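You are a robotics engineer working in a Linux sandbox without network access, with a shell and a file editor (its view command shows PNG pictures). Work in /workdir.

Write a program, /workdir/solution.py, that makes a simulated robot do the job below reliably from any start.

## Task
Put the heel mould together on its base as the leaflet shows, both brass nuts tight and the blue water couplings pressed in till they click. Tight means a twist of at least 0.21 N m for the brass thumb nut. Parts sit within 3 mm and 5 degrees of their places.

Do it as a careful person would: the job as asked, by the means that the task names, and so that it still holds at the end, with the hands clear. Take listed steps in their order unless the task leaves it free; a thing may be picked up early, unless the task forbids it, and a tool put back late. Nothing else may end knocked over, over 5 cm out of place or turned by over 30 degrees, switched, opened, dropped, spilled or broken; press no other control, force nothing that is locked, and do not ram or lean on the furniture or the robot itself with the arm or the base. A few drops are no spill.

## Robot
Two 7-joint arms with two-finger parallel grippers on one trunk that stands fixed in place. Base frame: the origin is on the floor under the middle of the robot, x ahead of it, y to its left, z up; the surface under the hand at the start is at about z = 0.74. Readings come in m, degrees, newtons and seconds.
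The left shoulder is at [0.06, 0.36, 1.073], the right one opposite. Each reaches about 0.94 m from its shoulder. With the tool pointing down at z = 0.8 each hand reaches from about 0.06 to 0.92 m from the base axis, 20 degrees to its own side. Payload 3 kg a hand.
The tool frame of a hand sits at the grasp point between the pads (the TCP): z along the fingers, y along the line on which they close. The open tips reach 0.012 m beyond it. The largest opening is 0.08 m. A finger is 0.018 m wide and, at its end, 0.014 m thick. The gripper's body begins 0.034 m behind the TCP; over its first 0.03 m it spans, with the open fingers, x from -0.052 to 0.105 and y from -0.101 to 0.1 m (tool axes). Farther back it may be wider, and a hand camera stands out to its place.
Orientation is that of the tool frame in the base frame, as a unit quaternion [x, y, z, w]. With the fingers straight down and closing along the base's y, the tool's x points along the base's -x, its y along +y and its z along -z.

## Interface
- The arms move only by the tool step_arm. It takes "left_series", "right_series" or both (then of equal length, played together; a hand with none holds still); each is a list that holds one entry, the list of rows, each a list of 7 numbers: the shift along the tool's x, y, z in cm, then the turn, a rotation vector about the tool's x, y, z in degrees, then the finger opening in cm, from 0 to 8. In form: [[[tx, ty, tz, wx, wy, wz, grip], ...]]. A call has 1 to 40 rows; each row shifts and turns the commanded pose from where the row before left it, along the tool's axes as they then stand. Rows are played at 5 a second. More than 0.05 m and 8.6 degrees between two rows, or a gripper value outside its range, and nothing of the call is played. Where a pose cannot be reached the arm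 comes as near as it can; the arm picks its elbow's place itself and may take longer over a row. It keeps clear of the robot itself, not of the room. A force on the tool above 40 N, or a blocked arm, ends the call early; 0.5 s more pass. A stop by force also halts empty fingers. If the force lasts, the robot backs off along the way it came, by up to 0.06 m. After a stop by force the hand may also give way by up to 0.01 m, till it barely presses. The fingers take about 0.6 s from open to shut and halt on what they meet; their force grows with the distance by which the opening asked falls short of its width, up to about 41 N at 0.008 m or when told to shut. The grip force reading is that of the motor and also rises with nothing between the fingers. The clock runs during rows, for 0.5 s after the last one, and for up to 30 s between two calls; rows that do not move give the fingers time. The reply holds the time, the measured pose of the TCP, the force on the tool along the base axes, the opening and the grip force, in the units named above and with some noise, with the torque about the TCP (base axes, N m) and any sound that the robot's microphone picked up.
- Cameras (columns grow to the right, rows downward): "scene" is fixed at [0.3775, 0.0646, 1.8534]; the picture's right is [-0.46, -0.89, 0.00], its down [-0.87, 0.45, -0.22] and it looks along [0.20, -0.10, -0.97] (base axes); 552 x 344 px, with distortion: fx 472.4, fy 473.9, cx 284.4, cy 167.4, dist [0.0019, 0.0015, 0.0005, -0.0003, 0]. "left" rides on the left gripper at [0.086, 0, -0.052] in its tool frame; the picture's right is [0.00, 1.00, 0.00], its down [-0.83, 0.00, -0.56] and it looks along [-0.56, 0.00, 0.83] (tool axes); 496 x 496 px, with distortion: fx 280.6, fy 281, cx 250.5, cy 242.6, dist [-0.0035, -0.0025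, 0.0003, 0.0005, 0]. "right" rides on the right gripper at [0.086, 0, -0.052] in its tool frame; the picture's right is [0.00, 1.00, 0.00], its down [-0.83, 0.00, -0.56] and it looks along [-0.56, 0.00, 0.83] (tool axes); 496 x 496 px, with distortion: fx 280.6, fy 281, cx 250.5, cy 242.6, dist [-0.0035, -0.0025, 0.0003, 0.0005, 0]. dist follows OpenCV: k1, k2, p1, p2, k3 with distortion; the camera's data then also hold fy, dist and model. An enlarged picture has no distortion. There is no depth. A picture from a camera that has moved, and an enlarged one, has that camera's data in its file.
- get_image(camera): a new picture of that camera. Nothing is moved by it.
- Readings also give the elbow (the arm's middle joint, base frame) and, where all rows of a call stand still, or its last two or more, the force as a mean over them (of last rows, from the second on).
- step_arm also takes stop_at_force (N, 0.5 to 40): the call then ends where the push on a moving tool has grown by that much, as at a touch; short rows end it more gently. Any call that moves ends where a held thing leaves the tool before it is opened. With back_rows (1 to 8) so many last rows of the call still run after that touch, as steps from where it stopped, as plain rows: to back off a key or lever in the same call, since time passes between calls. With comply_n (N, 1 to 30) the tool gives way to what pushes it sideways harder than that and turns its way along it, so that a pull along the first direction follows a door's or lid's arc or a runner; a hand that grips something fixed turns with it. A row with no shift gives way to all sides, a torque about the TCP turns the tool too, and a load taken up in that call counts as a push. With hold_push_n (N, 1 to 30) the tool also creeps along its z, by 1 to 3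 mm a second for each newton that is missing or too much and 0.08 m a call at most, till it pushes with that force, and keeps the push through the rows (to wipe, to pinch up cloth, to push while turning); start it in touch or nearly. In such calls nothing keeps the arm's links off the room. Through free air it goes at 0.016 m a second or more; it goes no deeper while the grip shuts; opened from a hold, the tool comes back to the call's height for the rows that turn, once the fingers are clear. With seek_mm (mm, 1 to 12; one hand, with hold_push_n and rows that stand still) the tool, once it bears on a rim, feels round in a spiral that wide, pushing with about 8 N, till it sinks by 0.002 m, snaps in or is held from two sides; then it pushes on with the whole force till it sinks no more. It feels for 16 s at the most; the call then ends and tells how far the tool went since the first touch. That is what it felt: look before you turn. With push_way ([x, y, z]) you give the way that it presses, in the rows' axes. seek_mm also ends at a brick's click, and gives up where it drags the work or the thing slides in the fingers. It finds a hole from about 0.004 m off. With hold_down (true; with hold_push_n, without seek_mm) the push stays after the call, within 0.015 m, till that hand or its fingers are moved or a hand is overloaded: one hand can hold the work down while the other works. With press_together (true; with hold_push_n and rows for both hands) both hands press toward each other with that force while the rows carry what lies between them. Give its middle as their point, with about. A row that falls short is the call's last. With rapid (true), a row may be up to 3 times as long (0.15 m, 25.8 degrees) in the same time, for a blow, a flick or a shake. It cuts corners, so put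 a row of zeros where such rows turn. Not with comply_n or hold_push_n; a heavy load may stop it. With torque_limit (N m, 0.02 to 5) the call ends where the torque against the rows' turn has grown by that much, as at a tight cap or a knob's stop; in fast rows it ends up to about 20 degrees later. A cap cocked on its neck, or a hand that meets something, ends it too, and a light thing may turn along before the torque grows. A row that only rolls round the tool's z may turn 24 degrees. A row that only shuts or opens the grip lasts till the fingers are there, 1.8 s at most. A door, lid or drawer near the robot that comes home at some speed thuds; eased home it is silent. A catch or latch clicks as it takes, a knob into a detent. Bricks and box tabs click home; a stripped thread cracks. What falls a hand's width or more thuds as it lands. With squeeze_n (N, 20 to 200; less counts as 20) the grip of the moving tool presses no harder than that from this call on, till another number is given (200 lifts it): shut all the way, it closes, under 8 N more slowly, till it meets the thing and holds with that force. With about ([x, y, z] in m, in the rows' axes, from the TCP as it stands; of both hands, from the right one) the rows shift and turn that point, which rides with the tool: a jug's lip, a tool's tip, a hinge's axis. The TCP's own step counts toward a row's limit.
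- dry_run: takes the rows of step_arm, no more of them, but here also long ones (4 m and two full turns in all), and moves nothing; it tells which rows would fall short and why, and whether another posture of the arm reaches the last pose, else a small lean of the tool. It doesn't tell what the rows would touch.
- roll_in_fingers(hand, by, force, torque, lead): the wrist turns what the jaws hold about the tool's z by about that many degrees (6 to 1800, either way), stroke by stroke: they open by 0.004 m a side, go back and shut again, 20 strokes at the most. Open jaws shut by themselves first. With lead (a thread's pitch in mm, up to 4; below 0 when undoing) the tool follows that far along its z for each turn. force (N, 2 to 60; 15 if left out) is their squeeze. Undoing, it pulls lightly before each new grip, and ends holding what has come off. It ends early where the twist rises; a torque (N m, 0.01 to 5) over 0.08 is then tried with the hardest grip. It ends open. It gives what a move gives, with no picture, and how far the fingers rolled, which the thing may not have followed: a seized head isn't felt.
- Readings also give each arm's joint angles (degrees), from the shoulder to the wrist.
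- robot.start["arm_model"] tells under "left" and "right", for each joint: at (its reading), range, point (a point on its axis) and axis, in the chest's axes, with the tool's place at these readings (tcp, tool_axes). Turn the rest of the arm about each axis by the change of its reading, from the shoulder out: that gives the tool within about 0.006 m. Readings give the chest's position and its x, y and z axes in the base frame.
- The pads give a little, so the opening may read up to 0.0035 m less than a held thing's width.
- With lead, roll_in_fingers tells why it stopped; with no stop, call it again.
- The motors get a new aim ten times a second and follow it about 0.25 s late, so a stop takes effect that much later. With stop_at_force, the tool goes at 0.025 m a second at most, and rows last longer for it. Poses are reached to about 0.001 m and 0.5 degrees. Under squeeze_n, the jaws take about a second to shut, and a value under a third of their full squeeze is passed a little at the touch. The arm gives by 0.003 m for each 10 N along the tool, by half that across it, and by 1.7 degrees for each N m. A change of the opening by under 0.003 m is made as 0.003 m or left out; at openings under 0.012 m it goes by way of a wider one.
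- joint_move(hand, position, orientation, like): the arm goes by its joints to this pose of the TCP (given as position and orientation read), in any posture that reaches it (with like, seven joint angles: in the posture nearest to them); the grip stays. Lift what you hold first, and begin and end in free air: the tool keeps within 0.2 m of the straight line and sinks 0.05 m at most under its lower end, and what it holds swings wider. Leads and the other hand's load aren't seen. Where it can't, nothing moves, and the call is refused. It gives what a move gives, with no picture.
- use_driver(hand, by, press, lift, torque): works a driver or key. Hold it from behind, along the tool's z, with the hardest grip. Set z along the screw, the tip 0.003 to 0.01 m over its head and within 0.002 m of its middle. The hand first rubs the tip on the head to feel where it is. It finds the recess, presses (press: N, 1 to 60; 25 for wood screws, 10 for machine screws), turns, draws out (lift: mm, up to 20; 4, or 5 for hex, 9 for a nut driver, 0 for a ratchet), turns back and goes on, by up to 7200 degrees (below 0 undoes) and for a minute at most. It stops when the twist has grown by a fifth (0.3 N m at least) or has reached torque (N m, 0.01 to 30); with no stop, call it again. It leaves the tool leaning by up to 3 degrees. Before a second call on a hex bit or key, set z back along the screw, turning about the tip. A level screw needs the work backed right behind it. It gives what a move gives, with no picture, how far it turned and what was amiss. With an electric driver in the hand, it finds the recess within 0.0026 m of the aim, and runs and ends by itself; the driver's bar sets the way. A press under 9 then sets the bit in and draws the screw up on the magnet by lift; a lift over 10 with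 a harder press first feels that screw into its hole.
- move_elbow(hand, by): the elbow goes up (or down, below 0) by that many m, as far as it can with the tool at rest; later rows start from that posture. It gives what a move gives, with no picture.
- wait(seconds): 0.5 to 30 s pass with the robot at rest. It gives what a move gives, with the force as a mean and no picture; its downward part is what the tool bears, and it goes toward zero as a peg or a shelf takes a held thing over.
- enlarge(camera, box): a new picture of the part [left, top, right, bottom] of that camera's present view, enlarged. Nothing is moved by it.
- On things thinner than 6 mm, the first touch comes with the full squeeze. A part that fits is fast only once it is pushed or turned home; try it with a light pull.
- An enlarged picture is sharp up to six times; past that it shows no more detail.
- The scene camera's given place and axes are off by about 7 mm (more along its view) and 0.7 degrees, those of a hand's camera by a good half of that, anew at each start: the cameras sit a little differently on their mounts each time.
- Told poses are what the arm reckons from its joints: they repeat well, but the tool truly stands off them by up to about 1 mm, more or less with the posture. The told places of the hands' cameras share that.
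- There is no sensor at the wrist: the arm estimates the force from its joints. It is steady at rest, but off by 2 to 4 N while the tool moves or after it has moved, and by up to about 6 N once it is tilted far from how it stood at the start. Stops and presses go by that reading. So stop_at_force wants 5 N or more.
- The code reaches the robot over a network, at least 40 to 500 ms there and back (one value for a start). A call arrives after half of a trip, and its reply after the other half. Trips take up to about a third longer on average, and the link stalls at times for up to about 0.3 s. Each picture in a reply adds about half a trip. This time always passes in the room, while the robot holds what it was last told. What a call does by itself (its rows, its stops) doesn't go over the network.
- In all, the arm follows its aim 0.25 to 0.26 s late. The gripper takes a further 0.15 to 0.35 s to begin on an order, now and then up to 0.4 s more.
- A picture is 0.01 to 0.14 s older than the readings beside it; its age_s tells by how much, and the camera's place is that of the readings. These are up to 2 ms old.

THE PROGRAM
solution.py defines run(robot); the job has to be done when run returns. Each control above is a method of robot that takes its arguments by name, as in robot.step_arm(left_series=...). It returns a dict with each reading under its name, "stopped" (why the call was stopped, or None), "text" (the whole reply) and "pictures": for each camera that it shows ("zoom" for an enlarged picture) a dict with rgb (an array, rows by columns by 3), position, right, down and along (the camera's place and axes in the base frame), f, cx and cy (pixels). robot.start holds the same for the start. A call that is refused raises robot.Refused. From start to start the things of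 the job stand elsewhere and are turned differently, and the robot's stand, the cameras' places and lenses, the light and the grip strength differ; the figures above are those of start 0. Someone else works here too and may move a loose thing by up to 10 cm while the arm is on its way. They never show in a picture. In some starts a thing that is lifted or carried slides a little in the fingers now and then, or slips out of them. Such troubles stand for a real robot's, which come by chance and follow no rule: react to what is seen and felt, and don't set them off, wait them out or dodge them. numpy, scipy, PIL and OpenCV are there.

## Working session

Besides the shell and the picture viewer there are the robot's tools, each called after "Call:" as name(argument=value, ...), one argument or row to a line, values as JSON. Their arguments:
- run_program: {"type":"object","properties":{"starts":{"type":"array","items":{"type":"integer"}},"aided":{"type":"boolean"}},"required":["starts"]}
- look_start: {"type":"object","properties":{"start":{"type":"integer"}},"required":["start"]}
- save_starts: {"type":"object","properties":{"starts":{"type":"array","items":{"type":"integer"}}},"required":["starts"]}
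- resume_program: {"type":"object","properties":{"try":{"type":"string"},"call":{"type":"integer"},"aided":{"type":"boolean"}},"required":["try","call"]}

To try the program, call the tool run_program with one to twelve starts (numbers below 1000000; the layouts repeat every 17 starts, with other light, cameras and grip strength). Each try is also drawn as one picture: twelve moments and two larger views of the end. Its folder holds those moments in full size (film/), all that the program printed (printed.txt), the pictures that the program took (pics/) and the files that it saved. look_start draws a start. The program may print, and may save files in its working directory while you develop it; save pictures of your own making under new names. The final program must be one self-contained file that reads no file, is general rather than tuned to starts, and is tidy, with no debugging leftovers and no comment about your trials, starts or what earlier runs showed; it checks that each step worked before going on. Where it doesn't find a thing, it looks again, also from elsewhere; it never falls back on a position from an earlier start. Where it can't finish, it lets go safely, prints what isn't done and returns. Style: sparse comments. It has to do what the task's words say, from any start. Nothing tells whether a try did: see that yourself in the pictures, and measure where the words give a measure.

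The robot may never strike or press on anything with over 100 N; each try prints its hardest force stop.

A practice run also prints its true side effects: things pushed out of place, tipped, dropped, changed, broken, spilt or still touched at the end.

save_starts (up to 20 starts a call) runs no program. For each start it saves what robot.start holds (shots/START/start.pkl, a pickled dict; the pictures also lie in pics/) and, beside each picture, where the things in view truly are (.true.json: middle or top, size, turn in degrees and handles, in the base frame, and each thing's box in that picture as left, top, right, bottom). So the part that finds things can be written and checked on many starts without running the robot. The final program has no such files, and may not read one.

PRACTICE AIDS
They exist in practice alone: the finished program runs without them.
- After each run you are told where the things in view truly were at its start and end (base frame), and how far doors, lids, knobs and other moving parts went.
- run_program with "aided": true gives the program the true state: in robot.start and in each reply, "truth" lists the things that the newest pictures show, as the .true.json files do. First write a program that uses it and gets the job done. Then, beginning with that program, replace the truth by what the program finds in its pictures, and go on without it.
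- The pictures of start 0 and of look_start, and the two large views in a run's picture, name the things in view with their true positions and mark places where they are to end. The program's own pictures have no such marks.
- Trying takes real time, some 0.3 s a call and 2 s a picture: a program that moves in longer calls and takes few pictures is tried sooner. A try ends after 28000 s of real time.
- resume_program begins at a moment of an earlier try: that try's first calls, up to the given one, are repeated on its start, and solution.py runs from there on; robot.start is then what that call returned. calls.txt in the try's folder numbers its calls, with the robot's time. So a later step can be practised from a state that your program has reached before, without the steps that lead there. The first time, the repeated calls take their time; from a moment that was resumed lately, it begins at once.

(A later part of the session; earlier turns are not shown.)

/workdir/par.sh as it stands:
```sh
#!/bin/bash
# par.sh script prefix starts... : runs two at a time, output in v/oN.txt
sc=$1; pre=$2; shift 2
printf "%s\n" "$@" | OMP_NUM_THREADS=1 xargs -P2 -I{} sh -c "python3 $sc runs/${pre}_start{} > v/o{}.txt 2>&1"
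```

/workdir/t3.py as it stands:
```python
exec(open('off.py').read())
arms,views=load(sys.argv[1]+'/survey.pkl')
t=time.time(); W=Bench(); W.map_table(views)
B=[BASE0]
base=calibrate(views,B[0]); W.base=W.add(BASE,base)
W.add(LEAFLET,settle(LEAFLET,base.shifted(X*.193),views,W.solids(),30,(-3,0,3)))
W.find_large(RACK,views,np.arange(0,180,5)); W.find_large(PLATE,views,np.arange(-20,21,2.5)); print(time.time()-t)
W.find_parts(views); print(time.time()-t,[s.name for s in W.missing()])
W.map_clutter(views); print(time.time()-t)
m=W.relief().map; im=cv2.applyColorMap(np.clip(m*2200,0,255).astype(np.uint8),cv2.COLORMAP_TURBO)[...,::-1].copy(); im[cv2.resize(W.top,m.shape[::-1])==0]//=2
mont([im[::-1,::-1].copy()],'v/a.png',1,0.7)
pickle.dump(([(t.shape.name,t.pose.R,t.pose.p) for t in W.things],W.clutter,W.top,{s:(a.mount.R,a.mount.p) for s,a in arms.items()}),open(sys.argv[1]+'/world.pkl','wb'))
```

View /workdir/v/a.png

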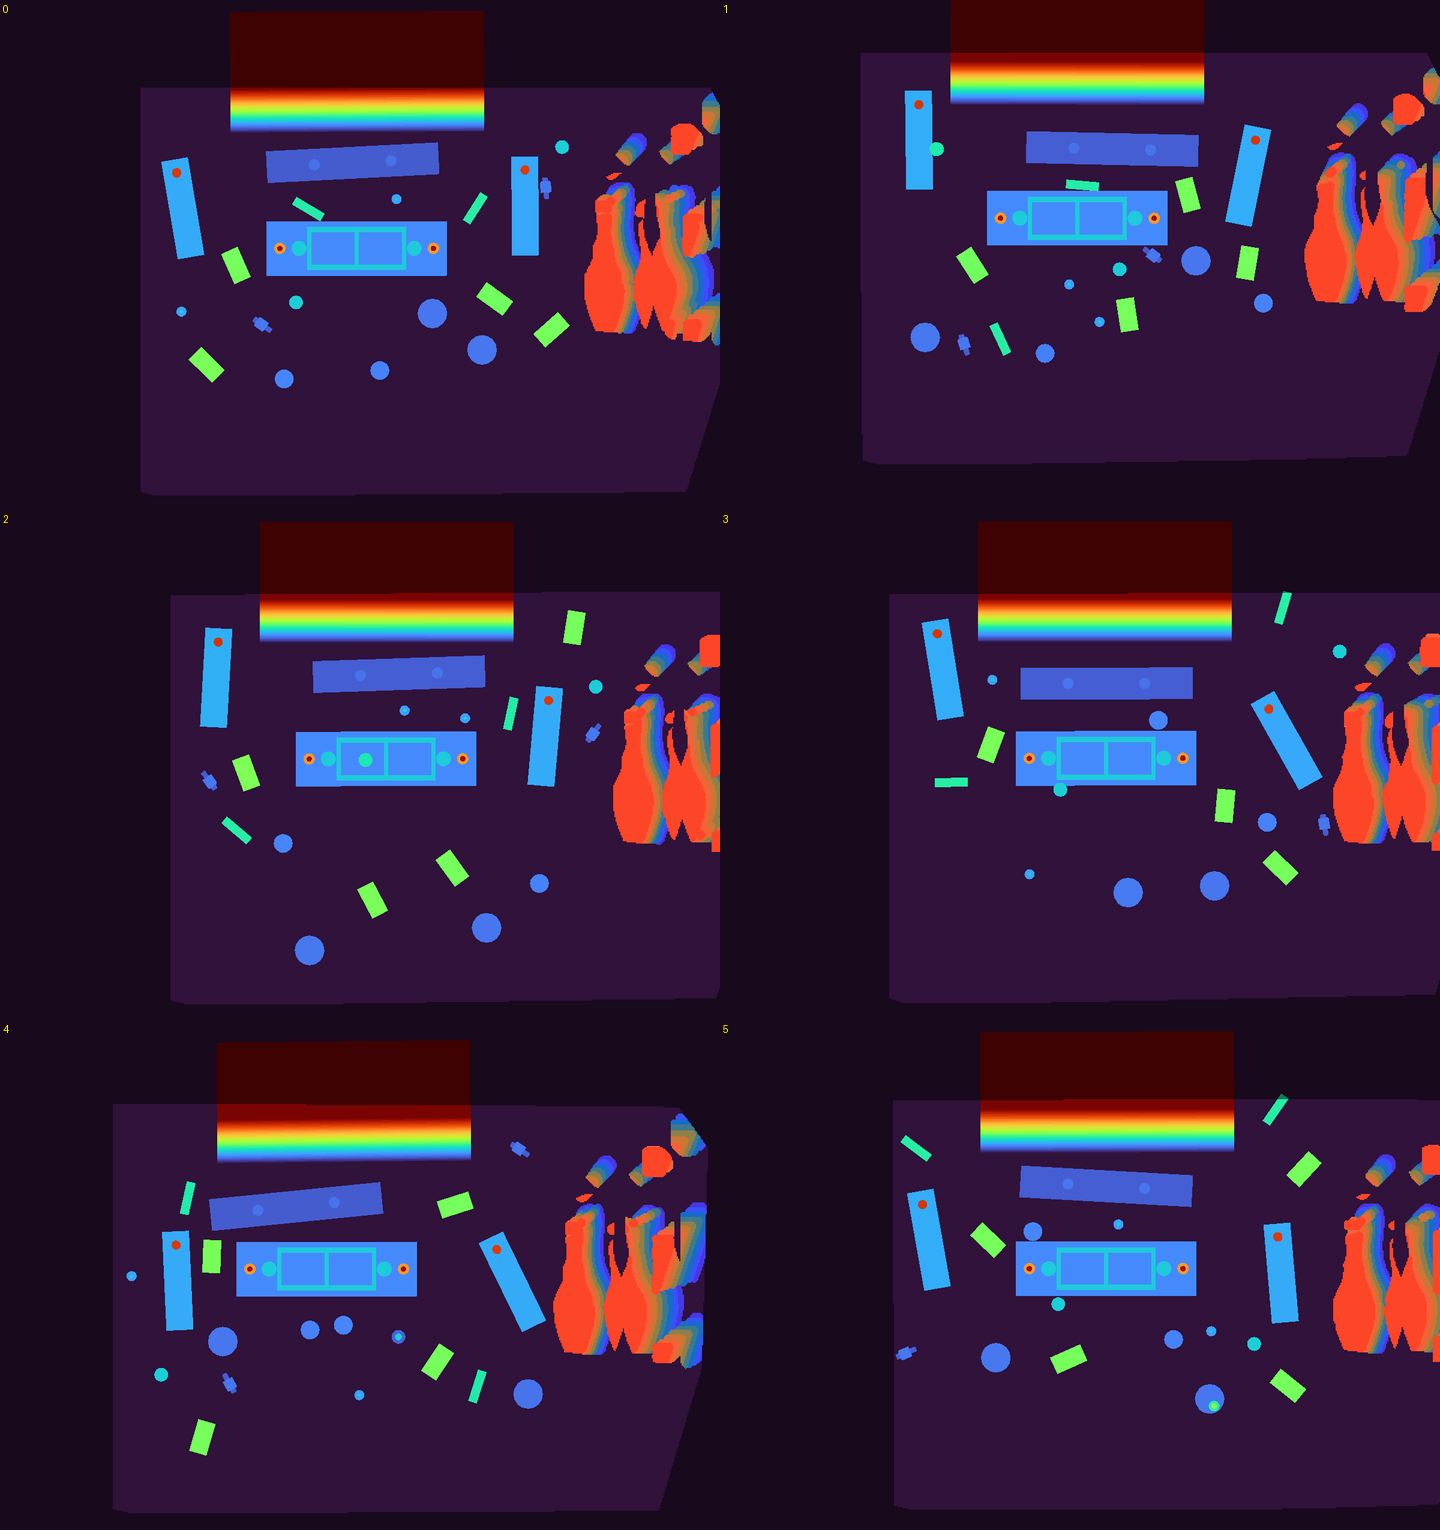

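Call:
run_program(
  starts=[18,19,20,21,22,24,26,27,28,31,33],
)

```text
start 18: the program ran to its end; ended at 93 s after 60 calls; force stops 0; side effects: none; picture: runs/013_start18/film.png
truly, at the start (base frame, m): mould cover plate middle [0.826, 0.1, 0.748], turned -90.0 degrees; core pin middle [0.575, 0.067, 0.758], turned -100.0 degrees; cavity block middle [0.49, 0.31, 0.766], turned -134.0 degrees; cavity block middle [0.775, 0.304, 0.766], turned 63.0 degrees; brass locking block middle [0.501, 0.233, 0.761], turned -124.0 degrees; seat core middle [0.602, 0.321, 0.748], turned -170.0 degrees; guide pillar middle [0.807, 0.418, 0.792], turned -74.0 degrees; copper sprue bush middle [0.751, 0.193, 0.756], turned -45.0 degrees; core pin middle [0.473, 0.046, 0.758], turned 115.0 degrees; cavity block middle [0.47, -0.025, 0.766], turned 83.0 degrees; cavity block middle [0.903, -0.255, 0.766], turned 97.0 degrees; brass locking block middle [0.608, 0.019, 0.761], turned 119.0 degrees; seat core middle [0.601, -0.102, 0.748], turned -89.0 degrees; guide pillar middle [0.825, -0.116, 0.792], turned -103.0 degrees; copper sprue bush middle [0.563, -0.247, 0.756], turned 158.0 degrees; brass thumb nut middle [0.585, 0.218, 0.749], turned 100.0 degrees
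truly, at the end (base frame, m): mould cover plate middle [0.826, 0.1, 0.748], turned -90.0 degrees; core pin middle [0.575, 0.067, 0.758], turned -100.0 degrees; cavity block middle [0.49, 0.31, 0.766], turned -134.0 degrees; cavity block middle [0.775, 0.304, 0.766], turned 63.0 degrees; brass locking block middle [0.501, 0.233, 0.761], turned -124.0 degrees; seat core middle [0.602, 0.321, 0.748], turned -170.0 degrees; guide pillar middle [0.807, 0.418, 0.792], turned -74.0 degrees; copper sprue bush middle [0.751, 0.193, 0.756], turned -45.0 degrees; core pin middle [0.473, 0.046, 0.758], turned 115.0 degrees; cavity block middle [0.47, -0.025, 0.766], turned 83.0 degrees; cavity block middle [0.903, -0.255, 0.766], turned 97.0 degrees; brass locking block middle [0.608, 0.019, 0.761], turned 119.0 degrees; seat core middle [0.601, -0.102, 0.748], turned -89.0 degrees; guide pillar middle [0.825, -0.116, 0.792], turned -103.0 degrees; copper sprue bush middle [0.563, -0.247, 0.756], turned 158.0 degrees; brass thumb nut middle [0.585, 0.218, 0.749], turned 100.0 degrees
base? [0.68  0.105 0.737] 0.75 0.96 20.91

start 19: the program ran to its end; ended at 75 s after 60 calls; force stops 0; side effects: none; picture: runs/013_start19/film.png
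truly, at the start (base frame, m): mould cover plate middle [0.878, 0.085, 0.748], turned -88.0 degrees; core pin middle [0.669, 0.162, 0.758], turned 47.0 degrees; cavity block middle [0.586, 0.297, 0.766], turned 51.0 degrees; cavity block middle [0.743, 0.307, 0.766], turned 34.0 degrees; brass locking block middle [0.821, 0.298, 0.761], turned 54.0 degrees; seat core middle [0.67, 0.379, 0.748], turned 97.0 degrees; guide pillar middle [0.865, 0.385, 0.792], turned -90.0 degrees; copper sprue bush middle [0.925, 0.409, 0.756], turned 84.0 degrees; core pin middle [0.806, 0.078, 0.758], turned 137.0 degrees; cavity block middle [0.522, -0.097, 0.766], turned 168.0 degrees; cavity block middle [0.624, -0.034, 0.766], turned -88.0 degrees; brass locking block middle [0.599, 0.086, 0.761], turned 48.0 degrees; seat core middle [0.61, -0.114, 0.748], turned -93.0 degrees; guide pillar middle [0.879, -0.225, 0.792], turned -103.0 degrees; copper sprue bush middle [0.809, -0.111, 0.756], turned -163.0 degrees; brass thumb nut middle [0.797, 0.449, 0.749], turned -170.0 degrees
truly, at the end (base frame, m): mould cover plate middle [0.878, 0.085, 0.748], turned -88.0 degrees; core pin middle [0.669, 0.162, 0.758], turned 47.0 degrees; cavity block middle [0.586, 0.297, 0.766], turned 51.0 degrees; cavity block middle [0.743, 0.307, 0.766], turned 34.0 degrees; brass locking block middle [0.821, 0.298, 0.761], turned 54.0 degrees; seat core middle [0.67, 0.379, 0.748], turned 97.0 degrees; guide pillar middle [0.865, 0.385, 0.792], turned -90.0 degrees; copper sprue bush middle [0.925, 0.409, 0.756], turned 84.0 degrees; core pin middle [0.806, 0.078, 0.758], turned 137.0 degrees; cavity block middle [0.624, -0.034, 0.766], turned -88.0 degrees; brass locking block middle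 [0.599, 0.086, 0.761], turned 48.0 degrees; seat core middle [0.61, -0.114, 0.748], turned -93.0 degrees; guide pillar middle [0.879, -0.225, 0.792], turned -103.0 degrees; copper sprue bush middle [0.809, -0.111, 0.756], turned -163.0 degrees; brass thumb nut middle [0.797, 0.449, 0.749], turned -170.0 degrees; water coupling middle [0.575, 0.225, 0.748], turned -141.0 degrees
base? [0.737 0.108 0.739] 0.71 0.94 19.05

start 20: the program ran to its end; ended at 73 s after 60 calls; force stops 0; side effects: none; picture: runs/013_start20/film.png
truly, at the start (base frame, m): mould cover plate middle [0.815, 0.008, 0.748], turned -93.0 degrees; core pin middle [0.561, -0.031, 0.758], turned -137.0 degrees; cavity block middle [0.425, 0.291, 0.766], turned -131.0 degrees; cavity block middle [0.573, 0.119, 0.766], turned -79.0 degrees; brass locking block middle [0.47, 0.126, 0.761], turned 15.0 degrees; seat core middle [0.579, 0.037, 0.748], turned 137.0 degrees; guide pillar middle [0.876, 0.311, 0.792], turned -69.0 degrees; copper sprue bush middle [0.789, 0.21, 0.756], turned 166.0 degrees; core pin middle [0.608, -0.06, 0.758], turned 156.0 degrees; cavity block middle [0.478, -0.019, 0.766], turned -145.0 degrees; cavity block middle [0.58, -0.196, 0.766], turned 133.0 degrees; brass locking block middle [0.748, -0.066, 0.761], turned 14.0 degrees; seat core middle [0.547, -0.096, 0.748], turned 167.0 degrees; guide pillar middle [0.835, -0.255, 0.792], turned -87.0 degrees; copper sprue bush middle [0.84, -0.349, 0.756], turned 107.0 degrees; brass thumb nut middle [0.462, -0.189, 0.749], turned 135.0 degrees
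truly, at the end (base frame, m): mould cover plate middle [0.815, 0.008, 0.748], turned -93.0 degrees; core pin middle [0.561, -0.031, 0.758], turned -137.0 degrees; cavity block middle [0.425, 0.291, 0.766], turned -131.0 degrees; cavity block middle [0.573, 0.119, 0.766], turned -79.0 degrees; brass locking block middle [0.47, 0.126, 0.761], turned 15.0 degrees; seat core middle [0.579, 0.037, 0.748], turned 137.0 degrees; guide pillar middle [0.876, 0.311, 0.792], turned -69.0 degrees; copper sprue bush middle [0.789, 0.21, 0.756], turned 166.0 degrees; core pin middle [0.608, -0.06, 0.758], turned 156.0 degrees; cavity block middle [0.478, -0.019, 0.766], turned -145.0 degrees; cavity block middle [0.58, -0.196, 0.766], turned 133.0 degrees; brass locking block middle [0.748, -0.066, 0.761], turned 14.0 degrees; seat core middle [0.547, -0.096, 0.748], turned 167.0 degrees; guide pillar middle [0.835, -0.255, 0.792], turned -87.0 degrees; copper sprue bush middle [0.84, -0.349, 0.756], turned 107.0 degrees; brass thumb nut middle [0.462, -0.189, 0.749], turned 135.0 degrees
base? [0.68  0.    0.744] 0.72 0.97 22.24

start 21: the program ran to its end; ended at 64 s after 60 calls; force stops 0; side effects: none; picture: runs/013_start21/film.png
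truly, at the start (base frame, m): mould cover plate middle [0.826, 0.102, 0.748], turned -93.0 degrees; core pin middle [0.699, -0.142, 0.758], turned -66.0 degrees; cavity block middle [0.618, 0.277, 0.766], turned 40.0 degrees; cavity block middle [0.548, 0.067, 0.766], turned -98.0 degrees; brass locking block middle [0.606, 0.116, 0.761], turned -2.0 degrees; seat core middle [0.524, 0.25, 0.748], turned -88.0 degrees; guide pillar middle [0.815, 0.335, 0.792], turned -90.0 degrees; copper sprue bush middle [0.71, 0.375, 0.756], turned 59.0 degrees; core pin middle [0.479, 0.18, 0.758], turned -57.0 degrees; cavity block middle [0.632, -0.173, 0.766], turned 6.0 degrees; cavity block middle [0.564, -0.197, 0.766], turned 10.0 degrees; brass locking block middle [0.577, -0.28, 0.761], turned -117.0 degrees; seat core middle [0.474, -0.102, 0.748], turned 55.0 degrees; guide pillar middle [0.831, -0.218, 0.792], turned -61.0 degrees; copper sprue bush middle [0.738, -0.006, 0.756], turned -17.0 degrees; brass thumb nut middle [0.752, 0.237, 0.749], turned -7.0 degrees
truly, at the end (base frame, m): mould cover plate middle [0.826, 0.102, 0.748], turned -93.0 degrees; core pin middle [0.699, -0.142, 0.758], turned -66.0 degrees; cavity block middle [0.618, 0.277, 0.766], turned 40.0 degrees; cavity block middle [0.548, 0.067, 0.766], turned -98.0 degrees; brass locking block middle [0.606, 0.116, 0.761], turned -2.0 degrees; seat core middle [0.524, 0.25, 0.748], turned -88.0 degrees; guide pillar middle [0.815, 0.335, 0.792], turned -90.0 degrees; copper sprue bush middle [0.71, 0.375, 0.756], turned 59.0 degrees; core pin middle [0.479, 0.18, 0.758], turned -57.0 degrees; cavity block middle [0.632, -0.173, 0.766], turned 6.0 degrees; cavity block middle [0.564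, -0.197, 0.766], turned 10.0 degrees; brass locking block middle [0.577, -0.28, 0.761], turned -117.0 degrees; seat core middle [0.474, -0.102, 0.748], turned 55.0 degrees; guide pillar middle [0.831, -0.218, 0.792], turned -61.0 degrees; copper sprue bush middle [0.738, -0.006, 0.756], turned -17.0 degrees; brass thumb nut middle [0.752, 0.237, 0.749], turned -7.0 degrees
base? [0.687 0.053 0.737] 0.68 0.97 19.64

start 22: the program ran to its end; ended at 80 s after 60 calls; force stops 0; side effects: none; picture: runs/013_start22/film.png
truly, at the start (base frame, m): mould cover plate middle [0.772, -0.116, 0.748], turned -87.0 degrees; core pin middle [0.547, -0.097, 0.758], turned 161.0 degrees; cavity block middle [0.487, -0.03, 0.766], turned -82.0 degrees; cavity block middle [0.419, -0.117, 0.766], turned 109.0 degrees; brass locking block middle [0.556, 0.058, 0.761], turned -78.0 degrees; seat core middle [0.454, 0.049, 0.748], turned -152.0 degrees; guide pillar middle [0.695, 0.169, 0.792], turned -90.0 degrees; copper sprue bush middle [0.856, 0.133, 0.756], turned -9.0 degrees; core pin middle [0.678, 0.097, 0.758], turned -26.0 degrees; cavity block middle [0.425, -0.335, 0.766], turned -27.0 degrees; cavity block middle [0.506, -0.339, 0.766], turned -45.0 degrees; brass locking block middle [0.701, -0.292, 0.761], turned 157.0 degrees; seat core middle [0.504, -0.206, 0.748], turned -34.0 degrees; guide pillar middle [0.705, -0.468, 0.792], turned -110.0 degrees; copper sprue bush middle [0.564, -0.338, 0.756], turned 90.0 degrees; brass thumb nut middle [0.79, 0.109, 0.749], turned -74.0 degrees
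truly, at the end (base frame, m): mould cover plate middle [0.772, -0.116, 0.748], turned -87.0 degrees; core pin middle [0.547, -0.097, 0.758], turned 161.0 degrees; cavity block middle [0.487, -0.03, 0.766], turned -82.0 degrees; cavity block middle [0.419, -0.117, 0.766], turned 109.0 degrees; brass locking block middle [0.556, 0.058, 0.761], turned -78.0 degrees; seat core middle [0.454, 0.049, 0.748], turned -152.0 degrees; guide pillar middle [0.695, 0.169, 0.792], turned -90.0 degrees; copper sprue bush middle [0.856, 0.133, 0.756], turned -9.0 degrees; core pin middle [0.678, 0.097, 0.758], turned -26.0 degrees; cavity block middle [0.425, -0.335, 0.766], turned -27.0 degrees; cavity block middle [0.506, -0.339, 0.766], turned -45.0 degrees; brass locking block middle [0.701, -0.292, 0.761], turned 157.0 degrees; seat core middle [0.504, -0.206, 0.748], turned -34.0 degrees; guide pillar middle [0.705, -0.468, 0.792], turned -110.0 degrees; copper sprue bush middle [0.564, -0.338, 0.756], turned 90.0 degrees; brass thumb nut middle [0.79, 0.109, 0.749], turned -74.0 degrees
base? [ 0.642 -0.146  0.739] 0.79 0.94 21.22

start 24: the program ran to its end; ended at 92 s after 60 calls; force stops 0; side effects: none; picture: runs/013_start24/film.png
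truly, at the start (base frame, m): mould cover plate middle [0.773, -0.176, 0.748], turned -89.0 degrees; core pin middle [0.523, 0.012, 0.758], turned -83.0 degrees; cavity block middle [0.449, -0.073, 0.766], turned 99.0 degrees; cavity block middle [0.368, -0.008, 0.766], turned -8.0 degrees; brass locking block middle [0.891, 0.145, 0.761], turned 94.0 degrees; seat core middle [0.522, 0.124, 0.748], turned -99.0 degrees; guide pillar middle [0.753, 0.182, 0.792], turned -90.0 degrees; copper sprue bush middle [0.694, -0.098, 0.756], turned 60.0 degrees; core pin middle [0.371, -0.208, 0.758], turned -80.0 degrees; cavity block middle [0.536, -0.303, 0.766], turned 145.0 degrees; cavity block middle [0.907, -0.435, 0.766], turned 73.0 degrees; brass locking block middle [0.475, -0.375, 0.761], turned 27.0 degrees; seat core middle [0.504, -0.161, 0.748], turned 16.0 degrees; guide pillar middle [0.81, -0.443, 0.792], turned -91.0 degrees; copper sprue bush middle [0.712, -0.281, 0.756], turned -78.0 degrees; brass thumb nut middle [0.646, 0.057, 0.749], turned -128.0 degrees
truly, at the end (base frame, m): mould cover plate middle [0.773, -0.176, 0.748], turned -89.0 degrees; core pin middle [0.523, 0.012, 0.758], turned -83.0 degrees; cavity block middle [0.449, -0.073, 0.766], turned 99.0 degrees; cavity block middle [0.368, -0.008, 0.766], turned -8.0 degrees; brass locking block middle [0.891, 0.145, 0.761], turned 94.0 degrees; seat core middle [0.522, 0.124, 0.748], turned -99.0 degrees; guide pillar middle [0.753, 0.182, 0.792], turned -90.0 degrees; copper sprue bush middle [0.694, -0.098, 0.756], turned 60.0 degrees; core pin middle [0.371, -0.208, 0.758], turned -80.0 degrees; cavity block middle [0.536, -0.303, 0.766], turned 145.0 degrees; cavity block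 middle [0.907, -0.435, 0.766], turned 73.0 degrees; brass locking block middle [0.475, -0.375, 0.761], turned 27.0 degrees; seat core middle [0.504, -0.161, 0.748], turned 16.0 degrees; guide pillar middle [0.81, -0.443, 0.792], turned -91.0 degrees; copper sprue bush middle [0.712, -0.281, 0.756], turned -78.0 degrees; brass thumb nut middle [0.646, 0.057, 0.749], turned -128.0 degrees
base? [ 0.628 -0.136  0.741] 0.81 0.92 21.48

start 26: the program ran to its end; ended at 82 s after 60 calls; force stops 0; side effects: none; picture: runs/013_start26/film.png
truly, at the start (base frame, m): mould cover plate middle [0.76, -0.045, 0.748], turned -90.0 degrees; core pin middle [0.793, -0.224, 0.758], turned -67.0 degrees; cavity block middle [0.457, 0.13, 0.766], turned -163.0 degrees; cavity block middle [0.478, -0.173, 0.766], turned 168.0 degrees; brass locking block middle [0.694, 0.07, 0.761], turned -166.0 degrees; seat core middle [0.589, 0.182, 0.748], turned 88.0 degrees; guide pillar middle [0.815, 0.233, 0.792], turned -83.0 degrees; copper sprue bush middle [0.577, 0.098, 0.756], turned -157.0 degrees; core pin middle [0.517, 0.01, 0.758], turned -37.0 degrees; cavity block middle [0.467, -0.074, 0.766], turned 82.0 degrees; cavity block middle [0.916, -0.327, 0.766], turned 40.0 degrees; brass locking block middle [0.555, -0.092, 0.761], turned 101.0 degrees; seat core middle [0.771, -0.377, 0.748], turned 125.0 degrees; guide pillar middle [0.755, -0.298, 0.792], turned -100.0 degrees; copper sprue bush middle [0.37, -0.217, 0.756], turned -71.0 degrees; brass thumb nut middle [0.577, 0.251, 0.749], turned 118.0 degrees
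truly, at the end (base frame, m): mould cover plate middle [0.76, -0.045, 0.748], turned -90.0 degrees; core pin middle [0.793, -0.224, 0.758], turned -67.0 degrees; cavity block middle [0.457, 0.13, 0.766], turned -163.0 degrees; cavity block middle [0.478, -0.173, 0.766], turned 168.0 degrees; brass locking block middle [0.694, 0.07, 0.761], turned -166.0 degrees; seat core middle [0.589, 0.182, 0.748], turned 88.0 degrees; guide pillar middle [0.815, 0.233, 0.792], turned -83.0 degrees; copper sprue bush middle [0.577, 0.098, 0.756], turned -157.0 degrees; core pin middle [0.517, 0.01, 0.758], turned -37.0 degrees; cavity block middle [0.467, -0.074, 0.766], turned 82.0 degrees; cavity block middle [0.916, -0.327, 0.766], turned 40.0 degrees; brass locking block middle [0.555, -0.092, 0.761], turned 101.0 degrees; seat core middle [0.771, -0.377, 0.748], turned 125.0 degrees; guide pillar middle [0.755, -0.298, 0.792], turned -100.0 degrees; copper sprue bush middle [0.37, -0.217, 0.756], turned -71.0 degrees; brass thumb nut middle [0.577, 0.251, 0.749], turned 118.0 degrees
base? [ 0.634 -0.045  0.74 ] 0.77 0.98 24.12

start 27: the program ran to its end; ended at 79 s after 60 calls; force stops 0; side effects: none; picture: runs/013_start27/film.png
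truly, at the start (base frame, m): mould cover plate middle [0.759, -0.021, 0.748], turned -91.0 degrees; core pin middle [0.608, -0.301, 0.758], turned 5.0 degrees; cavity block middle [0.532, -0.04, 0.766], turned -66.0 degrees; cavity block middle [0.379, 0.2, 0.766], turned 43.0 degrees; brass locking block middle [0.504, -0.145, 0.761], turned -166.0 degrees; seat core middle [0.463, 0.144, 0.748], turned 64.0 degrees; guide pillar middle [0.772, 0.196, 0.792], turned -107.0 degrees; copper sprue bush middle [0.54, 0.07, 0.756], turned -89.0 degrees; core pin middle [0.698, 0.036, 0.758], turned 3.0 degrees; cavity block middle [0.446, -0.197, 0.766], turned -176.0 degrees; cavity block middle [0.756, -0.215, 0.766], turned -84.0 degrees; brass locking block middle [0.381, -0.17, 0.761], turned 166.0 degrees; seat core middle [0.581, -0.373, 0.748], turned -97.0 degrees; guide pillar middle [0.777, -0.316, 0.792], turned -104.0 degrees; copper sprue bush middle [0.766, -0.38, 0.756], turned -12.0 degrees; brass thumb nut middle [0.793, 0.296, 0.749], turned 50.0 degrees
truly, at the end (base frame, m): mould cover plate middle [0.759, -0.021, 0.748], turned -91.0 degrees; core pin middle [0.608, -0.301, 0.758], turned 5.0 degrees; cavity block middle [0.532, -0.04, 0.766], turned -66.0 degrees; cavity block middle [0.379, 0.2, 0.766], turned 43.0 degrees; brass locking block middle [0.504, -0.145, 0.761], turned -166.0 degrees; seat core middle [0.463, 0.144, 0.748], turned 64.0 degrees; guide pillar middle [0.772, 0.196, 0.792], turned -107.0 degrees; copper sprue bush middle [0.54, 0.07, 0.756], turned -89.0 degrees; core pin middle [0.698, 0.036, 0.758], turned 3.0 degrees; cavity block middle [0.446, -0.197, 0.766], turned -176.0 degrees; cavity block middle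 [0.756, -0.215, 0.766], turned -84.0 degrees; brass locking block middle [0.381, -0.17, 0.761], turned 166.0 degrees; seat core middle [0.581, -0.373, 0.748], turned -97.0 degrees; guide pillar middle [0.777, -0.316, 0.792], turned -104.0 degrees; copper sprue bush middle [0.766, -0.38, 0.756], turned -12.0 degrees; brass thumb nut middle [0.793, 0.296, 0.749], turned 50.0 degrees
base? [ 0.639 -0.045  0.744] 0.73 0.94 21.85

start 28: the program ran to its end; ended at 79 s after 60 calls; force stops 0; side effects: none; picture: runs/013_start28/film.png
truly, at the start (base frame, m): mould cover plate middle [0.768, -0.049, 0.748], turned -87.0 degrees; core pin middle [0.703, -0.079, 0.758], turned 112.0 degrees; cavity block middle [0.741, 0.164, 0.766], turned 141.0 degrees; cavity block middle [0.553, 0.2, 0.766], turned -90.0 degrees; brass locking block middle [0.518, 0.101, 0.761], turned 80.0 degrees; seat core middle [0.832, 0.251, 0.748], turned 94.0 degrees; guide pillar middle [0.698, 0.274, 0.792], turned -82.0 degrees; copper sprue bush middle [0.495, 0.011, 0.756], turned -158.0 degrees; core pin middle [0.515, -0.374, 0.758], turned -63.0 degrees; cavity block middle [0.386, -0.144, 0.766], turned 2.0 degrees; cavity block middle [0.715, -0.244, 0.766], turned -9.0 degrees; brass locking block middle [0.52, -0.058, 0.761], turned -12.0 degrees; seat core middle [0.601, -0.249, 0.748], turned -160.0 degrees; guide pillar middle [0.724, -0.322, 0.792], turned -86.0 degrees; copper sprue bush middle [0.521, -0.274, 0.756], turned 65.0 degrees; brass thumb nut middle [0.411, 0.137, 0.749], turned 79.0 degrees
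truly, at the end (base frame, m): mould cover plate middle [0.768, -0.049, 0.748], turned -87.0 degrees; core pin middle [0.703, -0.079, 0.758], turned 112.0 degrees; cavity block middle [0.741, 0.164, 0.766], turned 141.0 degrees; cavity block middle [0.553, 0.2, 0.766], turned -90.0 degrees; brass locking block middle [0.518, 0.101, 0.761], turned 80.0 degrees; seat core middle [0.832, 0.251, 0.748], turned 94.0 degrees; guide pillar middle [0.698, 0.274, 0.792], turned -82.0 degrees; copper sprue bush middle [0.495, 0.011, 0.756], turned -158.0 degrees; core pin middle [0.515, -0.374, 0.758], turned -63.0 degrees; cavity block middle [0.386, -0.144, 0.766], turned 2.0 degrees; cavity block middle [0.715, -0.244, 0.766], turned -9.0 degrees; brass locking block middle [0.52, -0.058, 0.761], turned -12.0 degrees; seat core middle [0.601, -0.249, 0.748], turned -160.0 degrees; guide pillar middle [0.724, -0.322, 0.792], turned -86.0 degrees; copper sprue bush middle [0.521, -0.274, 0.756], turned 65.0 degrees; brass thumb nut middle [0.411, 0.137, 0.749], turned 79.0 degrees
base? [ 0.629 -0.053  0.738] 0.81 0.97 25.15

start 31: the program ran to its end; ended at 87 s after 60 calls; force stops 0; side effects: none; picture: runs/013_start31/film.png
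truly, at the start (base frame, m): mould cover plate middle [0.768, 0.106, 0.748], turned -92.0 degrees; core pin middle [0.55, 0.186, 0.758], turned 61.0 degrees; cavity block middle [0.338, 0.277, 0.766], turned -14.0 degrees; cavity block middle [0.676, 0.238, 0.766], turned 92.0 degrees; brass locking block middle [0.837, 0.359, 0.761], turned -12.0 degrees; seat core middle [0.591, 0.282, 0.748], turned -110.0 degrees; guide pillar middle [0.768, 0.367, 0.792], turned -90.0 degrees; copper sprue bush middle [0.539, 0.144, 0.756], turned -86.0 degrees; core pin middle [0.478, 0.001, 0.758], turned -161.0 degrees; cavity block middle [0.523, -0.104, 0.766], turned 83.0 degrees; cavity block middle [0.829, -0.28, 0.766], turned 119.0 degrees; brass locking block middle [0.554, 0.002, 0.761], turned -40.0 degrees; seat core middle [0.607, -0.153, 0.748], turned 81.0 degrees; guide pillar middle [0.732, -0.255, 0.792], turned -99.0 degrees; copper sprue bush middle [0.797, -0.148, 0.756], turned -163.0 degrees; brass thumb nut middle [0.527, 0.264, 0.749], turned -15.0 degrees
truly, at the end (base frame, m): mould cover plate middle [0.768, 0.106, 0.748], turned -92.0 degrees; core pin middle [0.55, 0.186, 0.758], turned 61.0 degrees; cavity block middle [0.338, 0.277, 0.766], turned -14.0 degrees; cavity block middle [0.676, 0.238, 0.766], turned 92.0 degrees; brass locking block middle [0.837, 0.359, 0.761], turned -12.0 degrees; seat core middle [0.591, 0.282, 0.748], turned -110.0 degrees; guide pillar middle [0.768, 0.367, 0.792], turned -90.0 degrees; copper sprue bush middle [0.539, 0.144, 0.756], turned -86.0 degrees; core pin middle [0.478, 0.001, 0.758], turned -161.0 degrees; cavity block middle [0.523, -0.104, 0.766], turned 83.0 degrees; cavity block middle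 [0.829, -0.28, 0.766], turned 119.0 degrees; brass locking block middle [0.554, 0.002, 0.761], turned -40.0 degrees; seat core middle [0.607, -0.153, 0.748], turned 81.0 degrees; guide pillar middle [0.732, -0.255, 0.792], turned -99.0 degrees; copper sprue bush middle [0.797, -0.148, 0.756], turned -163.0 degrees; brass thumb nut middle [0.527, 0.264, 0.749], turned -15.0 degrees
base? [0.634 0.055 0.735] 0.78 0.96 23.21

start 33: the program ran to its end; ended at 68 s after 60 calls; force stops 0; side effects: none; picture: runs/013_start33/film.png
truly, at the start (base frame, m): mould cover plate middle [0.819, 0.064, 0.748], turned -89.0 degrees; core pin middle [0.578, -0.009, 0.758], turned -102.0 degrees; cavity block middle [0.464, 0.355, 0.766], turned -110.0 degrees; cavity block middle [0.498, 0.197, 0.766], turned 75.0 degrees; brass locking block middle [0.525, 0.274, 0.761], turned 72.0 degrees; seat core middle [0.478, 0.033, 0.748], turned -170.0 degrees; guide pillar middle [0.863, 0.346, 0.792], turned -82.0 degrees; copper sprue bush middle [0.603, 0.326, 0.756], turned 154.0 degrees; core pin middle [0.536, -0.089, 0.758], turned 119.0 degrees; cavity block middle [0.559, -0.148, 0.766], turned 88.0 degrees; cavity block middle [0.843, -0.306, 0.766], turned -102.0 degrees; brass locking block middle [0.651, -0.289, 0.761], turned -118.0 degrees; seat core middle [0.431, -0.054, 0.748], turned -2.0 degrees; guide pillar middle [0.841, -0.215, 0.792], turned -85.0 degrees; copper sprue bush middle [0.505, -0.236, 0.756], turned 38.0 degrees; brass thumb nut middle [0.581, 0.158, 0.749], turned -114.0 degrees
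truly, at the end (base frame, m): mould cover plate middle [0.819, 0.064, 0.748], turned -89.0 degrees; core pin middle [0.578, -0.009, 0.758], turned -102.0 degrees; cavity block middle [0.464, 0.355, 0.766], turned -110.0 degrees; cavity block middle [0.498, 0.197, 0.766], turned 75.0 degrees; brass locking block middle [0.525, 0.274, 0.761], turned 72.0 degrees; seat core middle [0.478, 0.033, 0.748], turned -170.0 degrees; guide pillar middle [0.863, 0.346, 0.792], turned -82.0 degrees; copper sprue bush middle [0.603, 0.326, 0.756], turned 154.0 degrees; core pin middle [0.536, -0.089, 0.758], turned 119.0 degrees; cavity block middle [0.559, -0.148, 0.766], turned 88.0 degrees; cavity block middle [0.843, -0.306, 0.766], turned -102.0 degrees; brass locking block middle [0.651, -0.289, 0.761], turned -118.0 degrees; seat core middle [0.431, -0.054, 0.748], turned -2.0 degrees; guide pillar middle [0.841, -0.215, 0.792], turned -85.0 degrees; copper sprue bush middle [0.505, -0.236, 0.756], turned 38.0 degrees; brass thumb nut middle [0.581, 0.158, 0.749], turned -114.0 degrees
base? [0.681 0.054 0.743] 0.72 0.97 21.41
```

```bash
cd /workdir
time ./par.sh t3.py 013 18 19 20 21 22 24 26 27 28 31 33; for s in 18 19 20 21 22 24 26 27 28 31 33; do echo "== $s: $(grep -c '^found' v/o$s.txt) $(tail -2 v/o$s.txt | head -1) $(grep calibrate v/o$s.txt | awk '{print $NF}')"; grep '^found' v/o$s.txt | grep -v -e rack -e plate | awk '{ if ($NF=="True" || $(NF-2)<3.2) print }'; done
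```

```text
== 18: 19 34.277857542037964 [] 0.11
== 19: 19 30.543097019195557 [] 0.19
== 20: 18 33.17047476768494 ['water coupling'] 0.13
found water coupling [ 0.7641 -0.2     0.7487] 89 0.46 0.77 2.55 0.0 False
== 21: 19 29.36968493461609 [] 0.12
== 22: 19 28.63000464439392 [] 0.11
== 24: 19 30.78667378425598 [] 0.1
== 26: 19 32.40206456184387 [] 0.15
found water coupling [ 0.7998 -0.1123  0.748 ] 90 0.51 0.77 3.04 0.0 False
== 27: 19 29.66965937614441 [] 0.13
== 28: 19 29.203706741333008 [] 0.1
== 31: 19 29.58840775489807 [] 0.1
== 33: 19 28.824858903884888 [] 0.12
real	3m20.270s
user	6m5.888s
sys	0m4.878s
```

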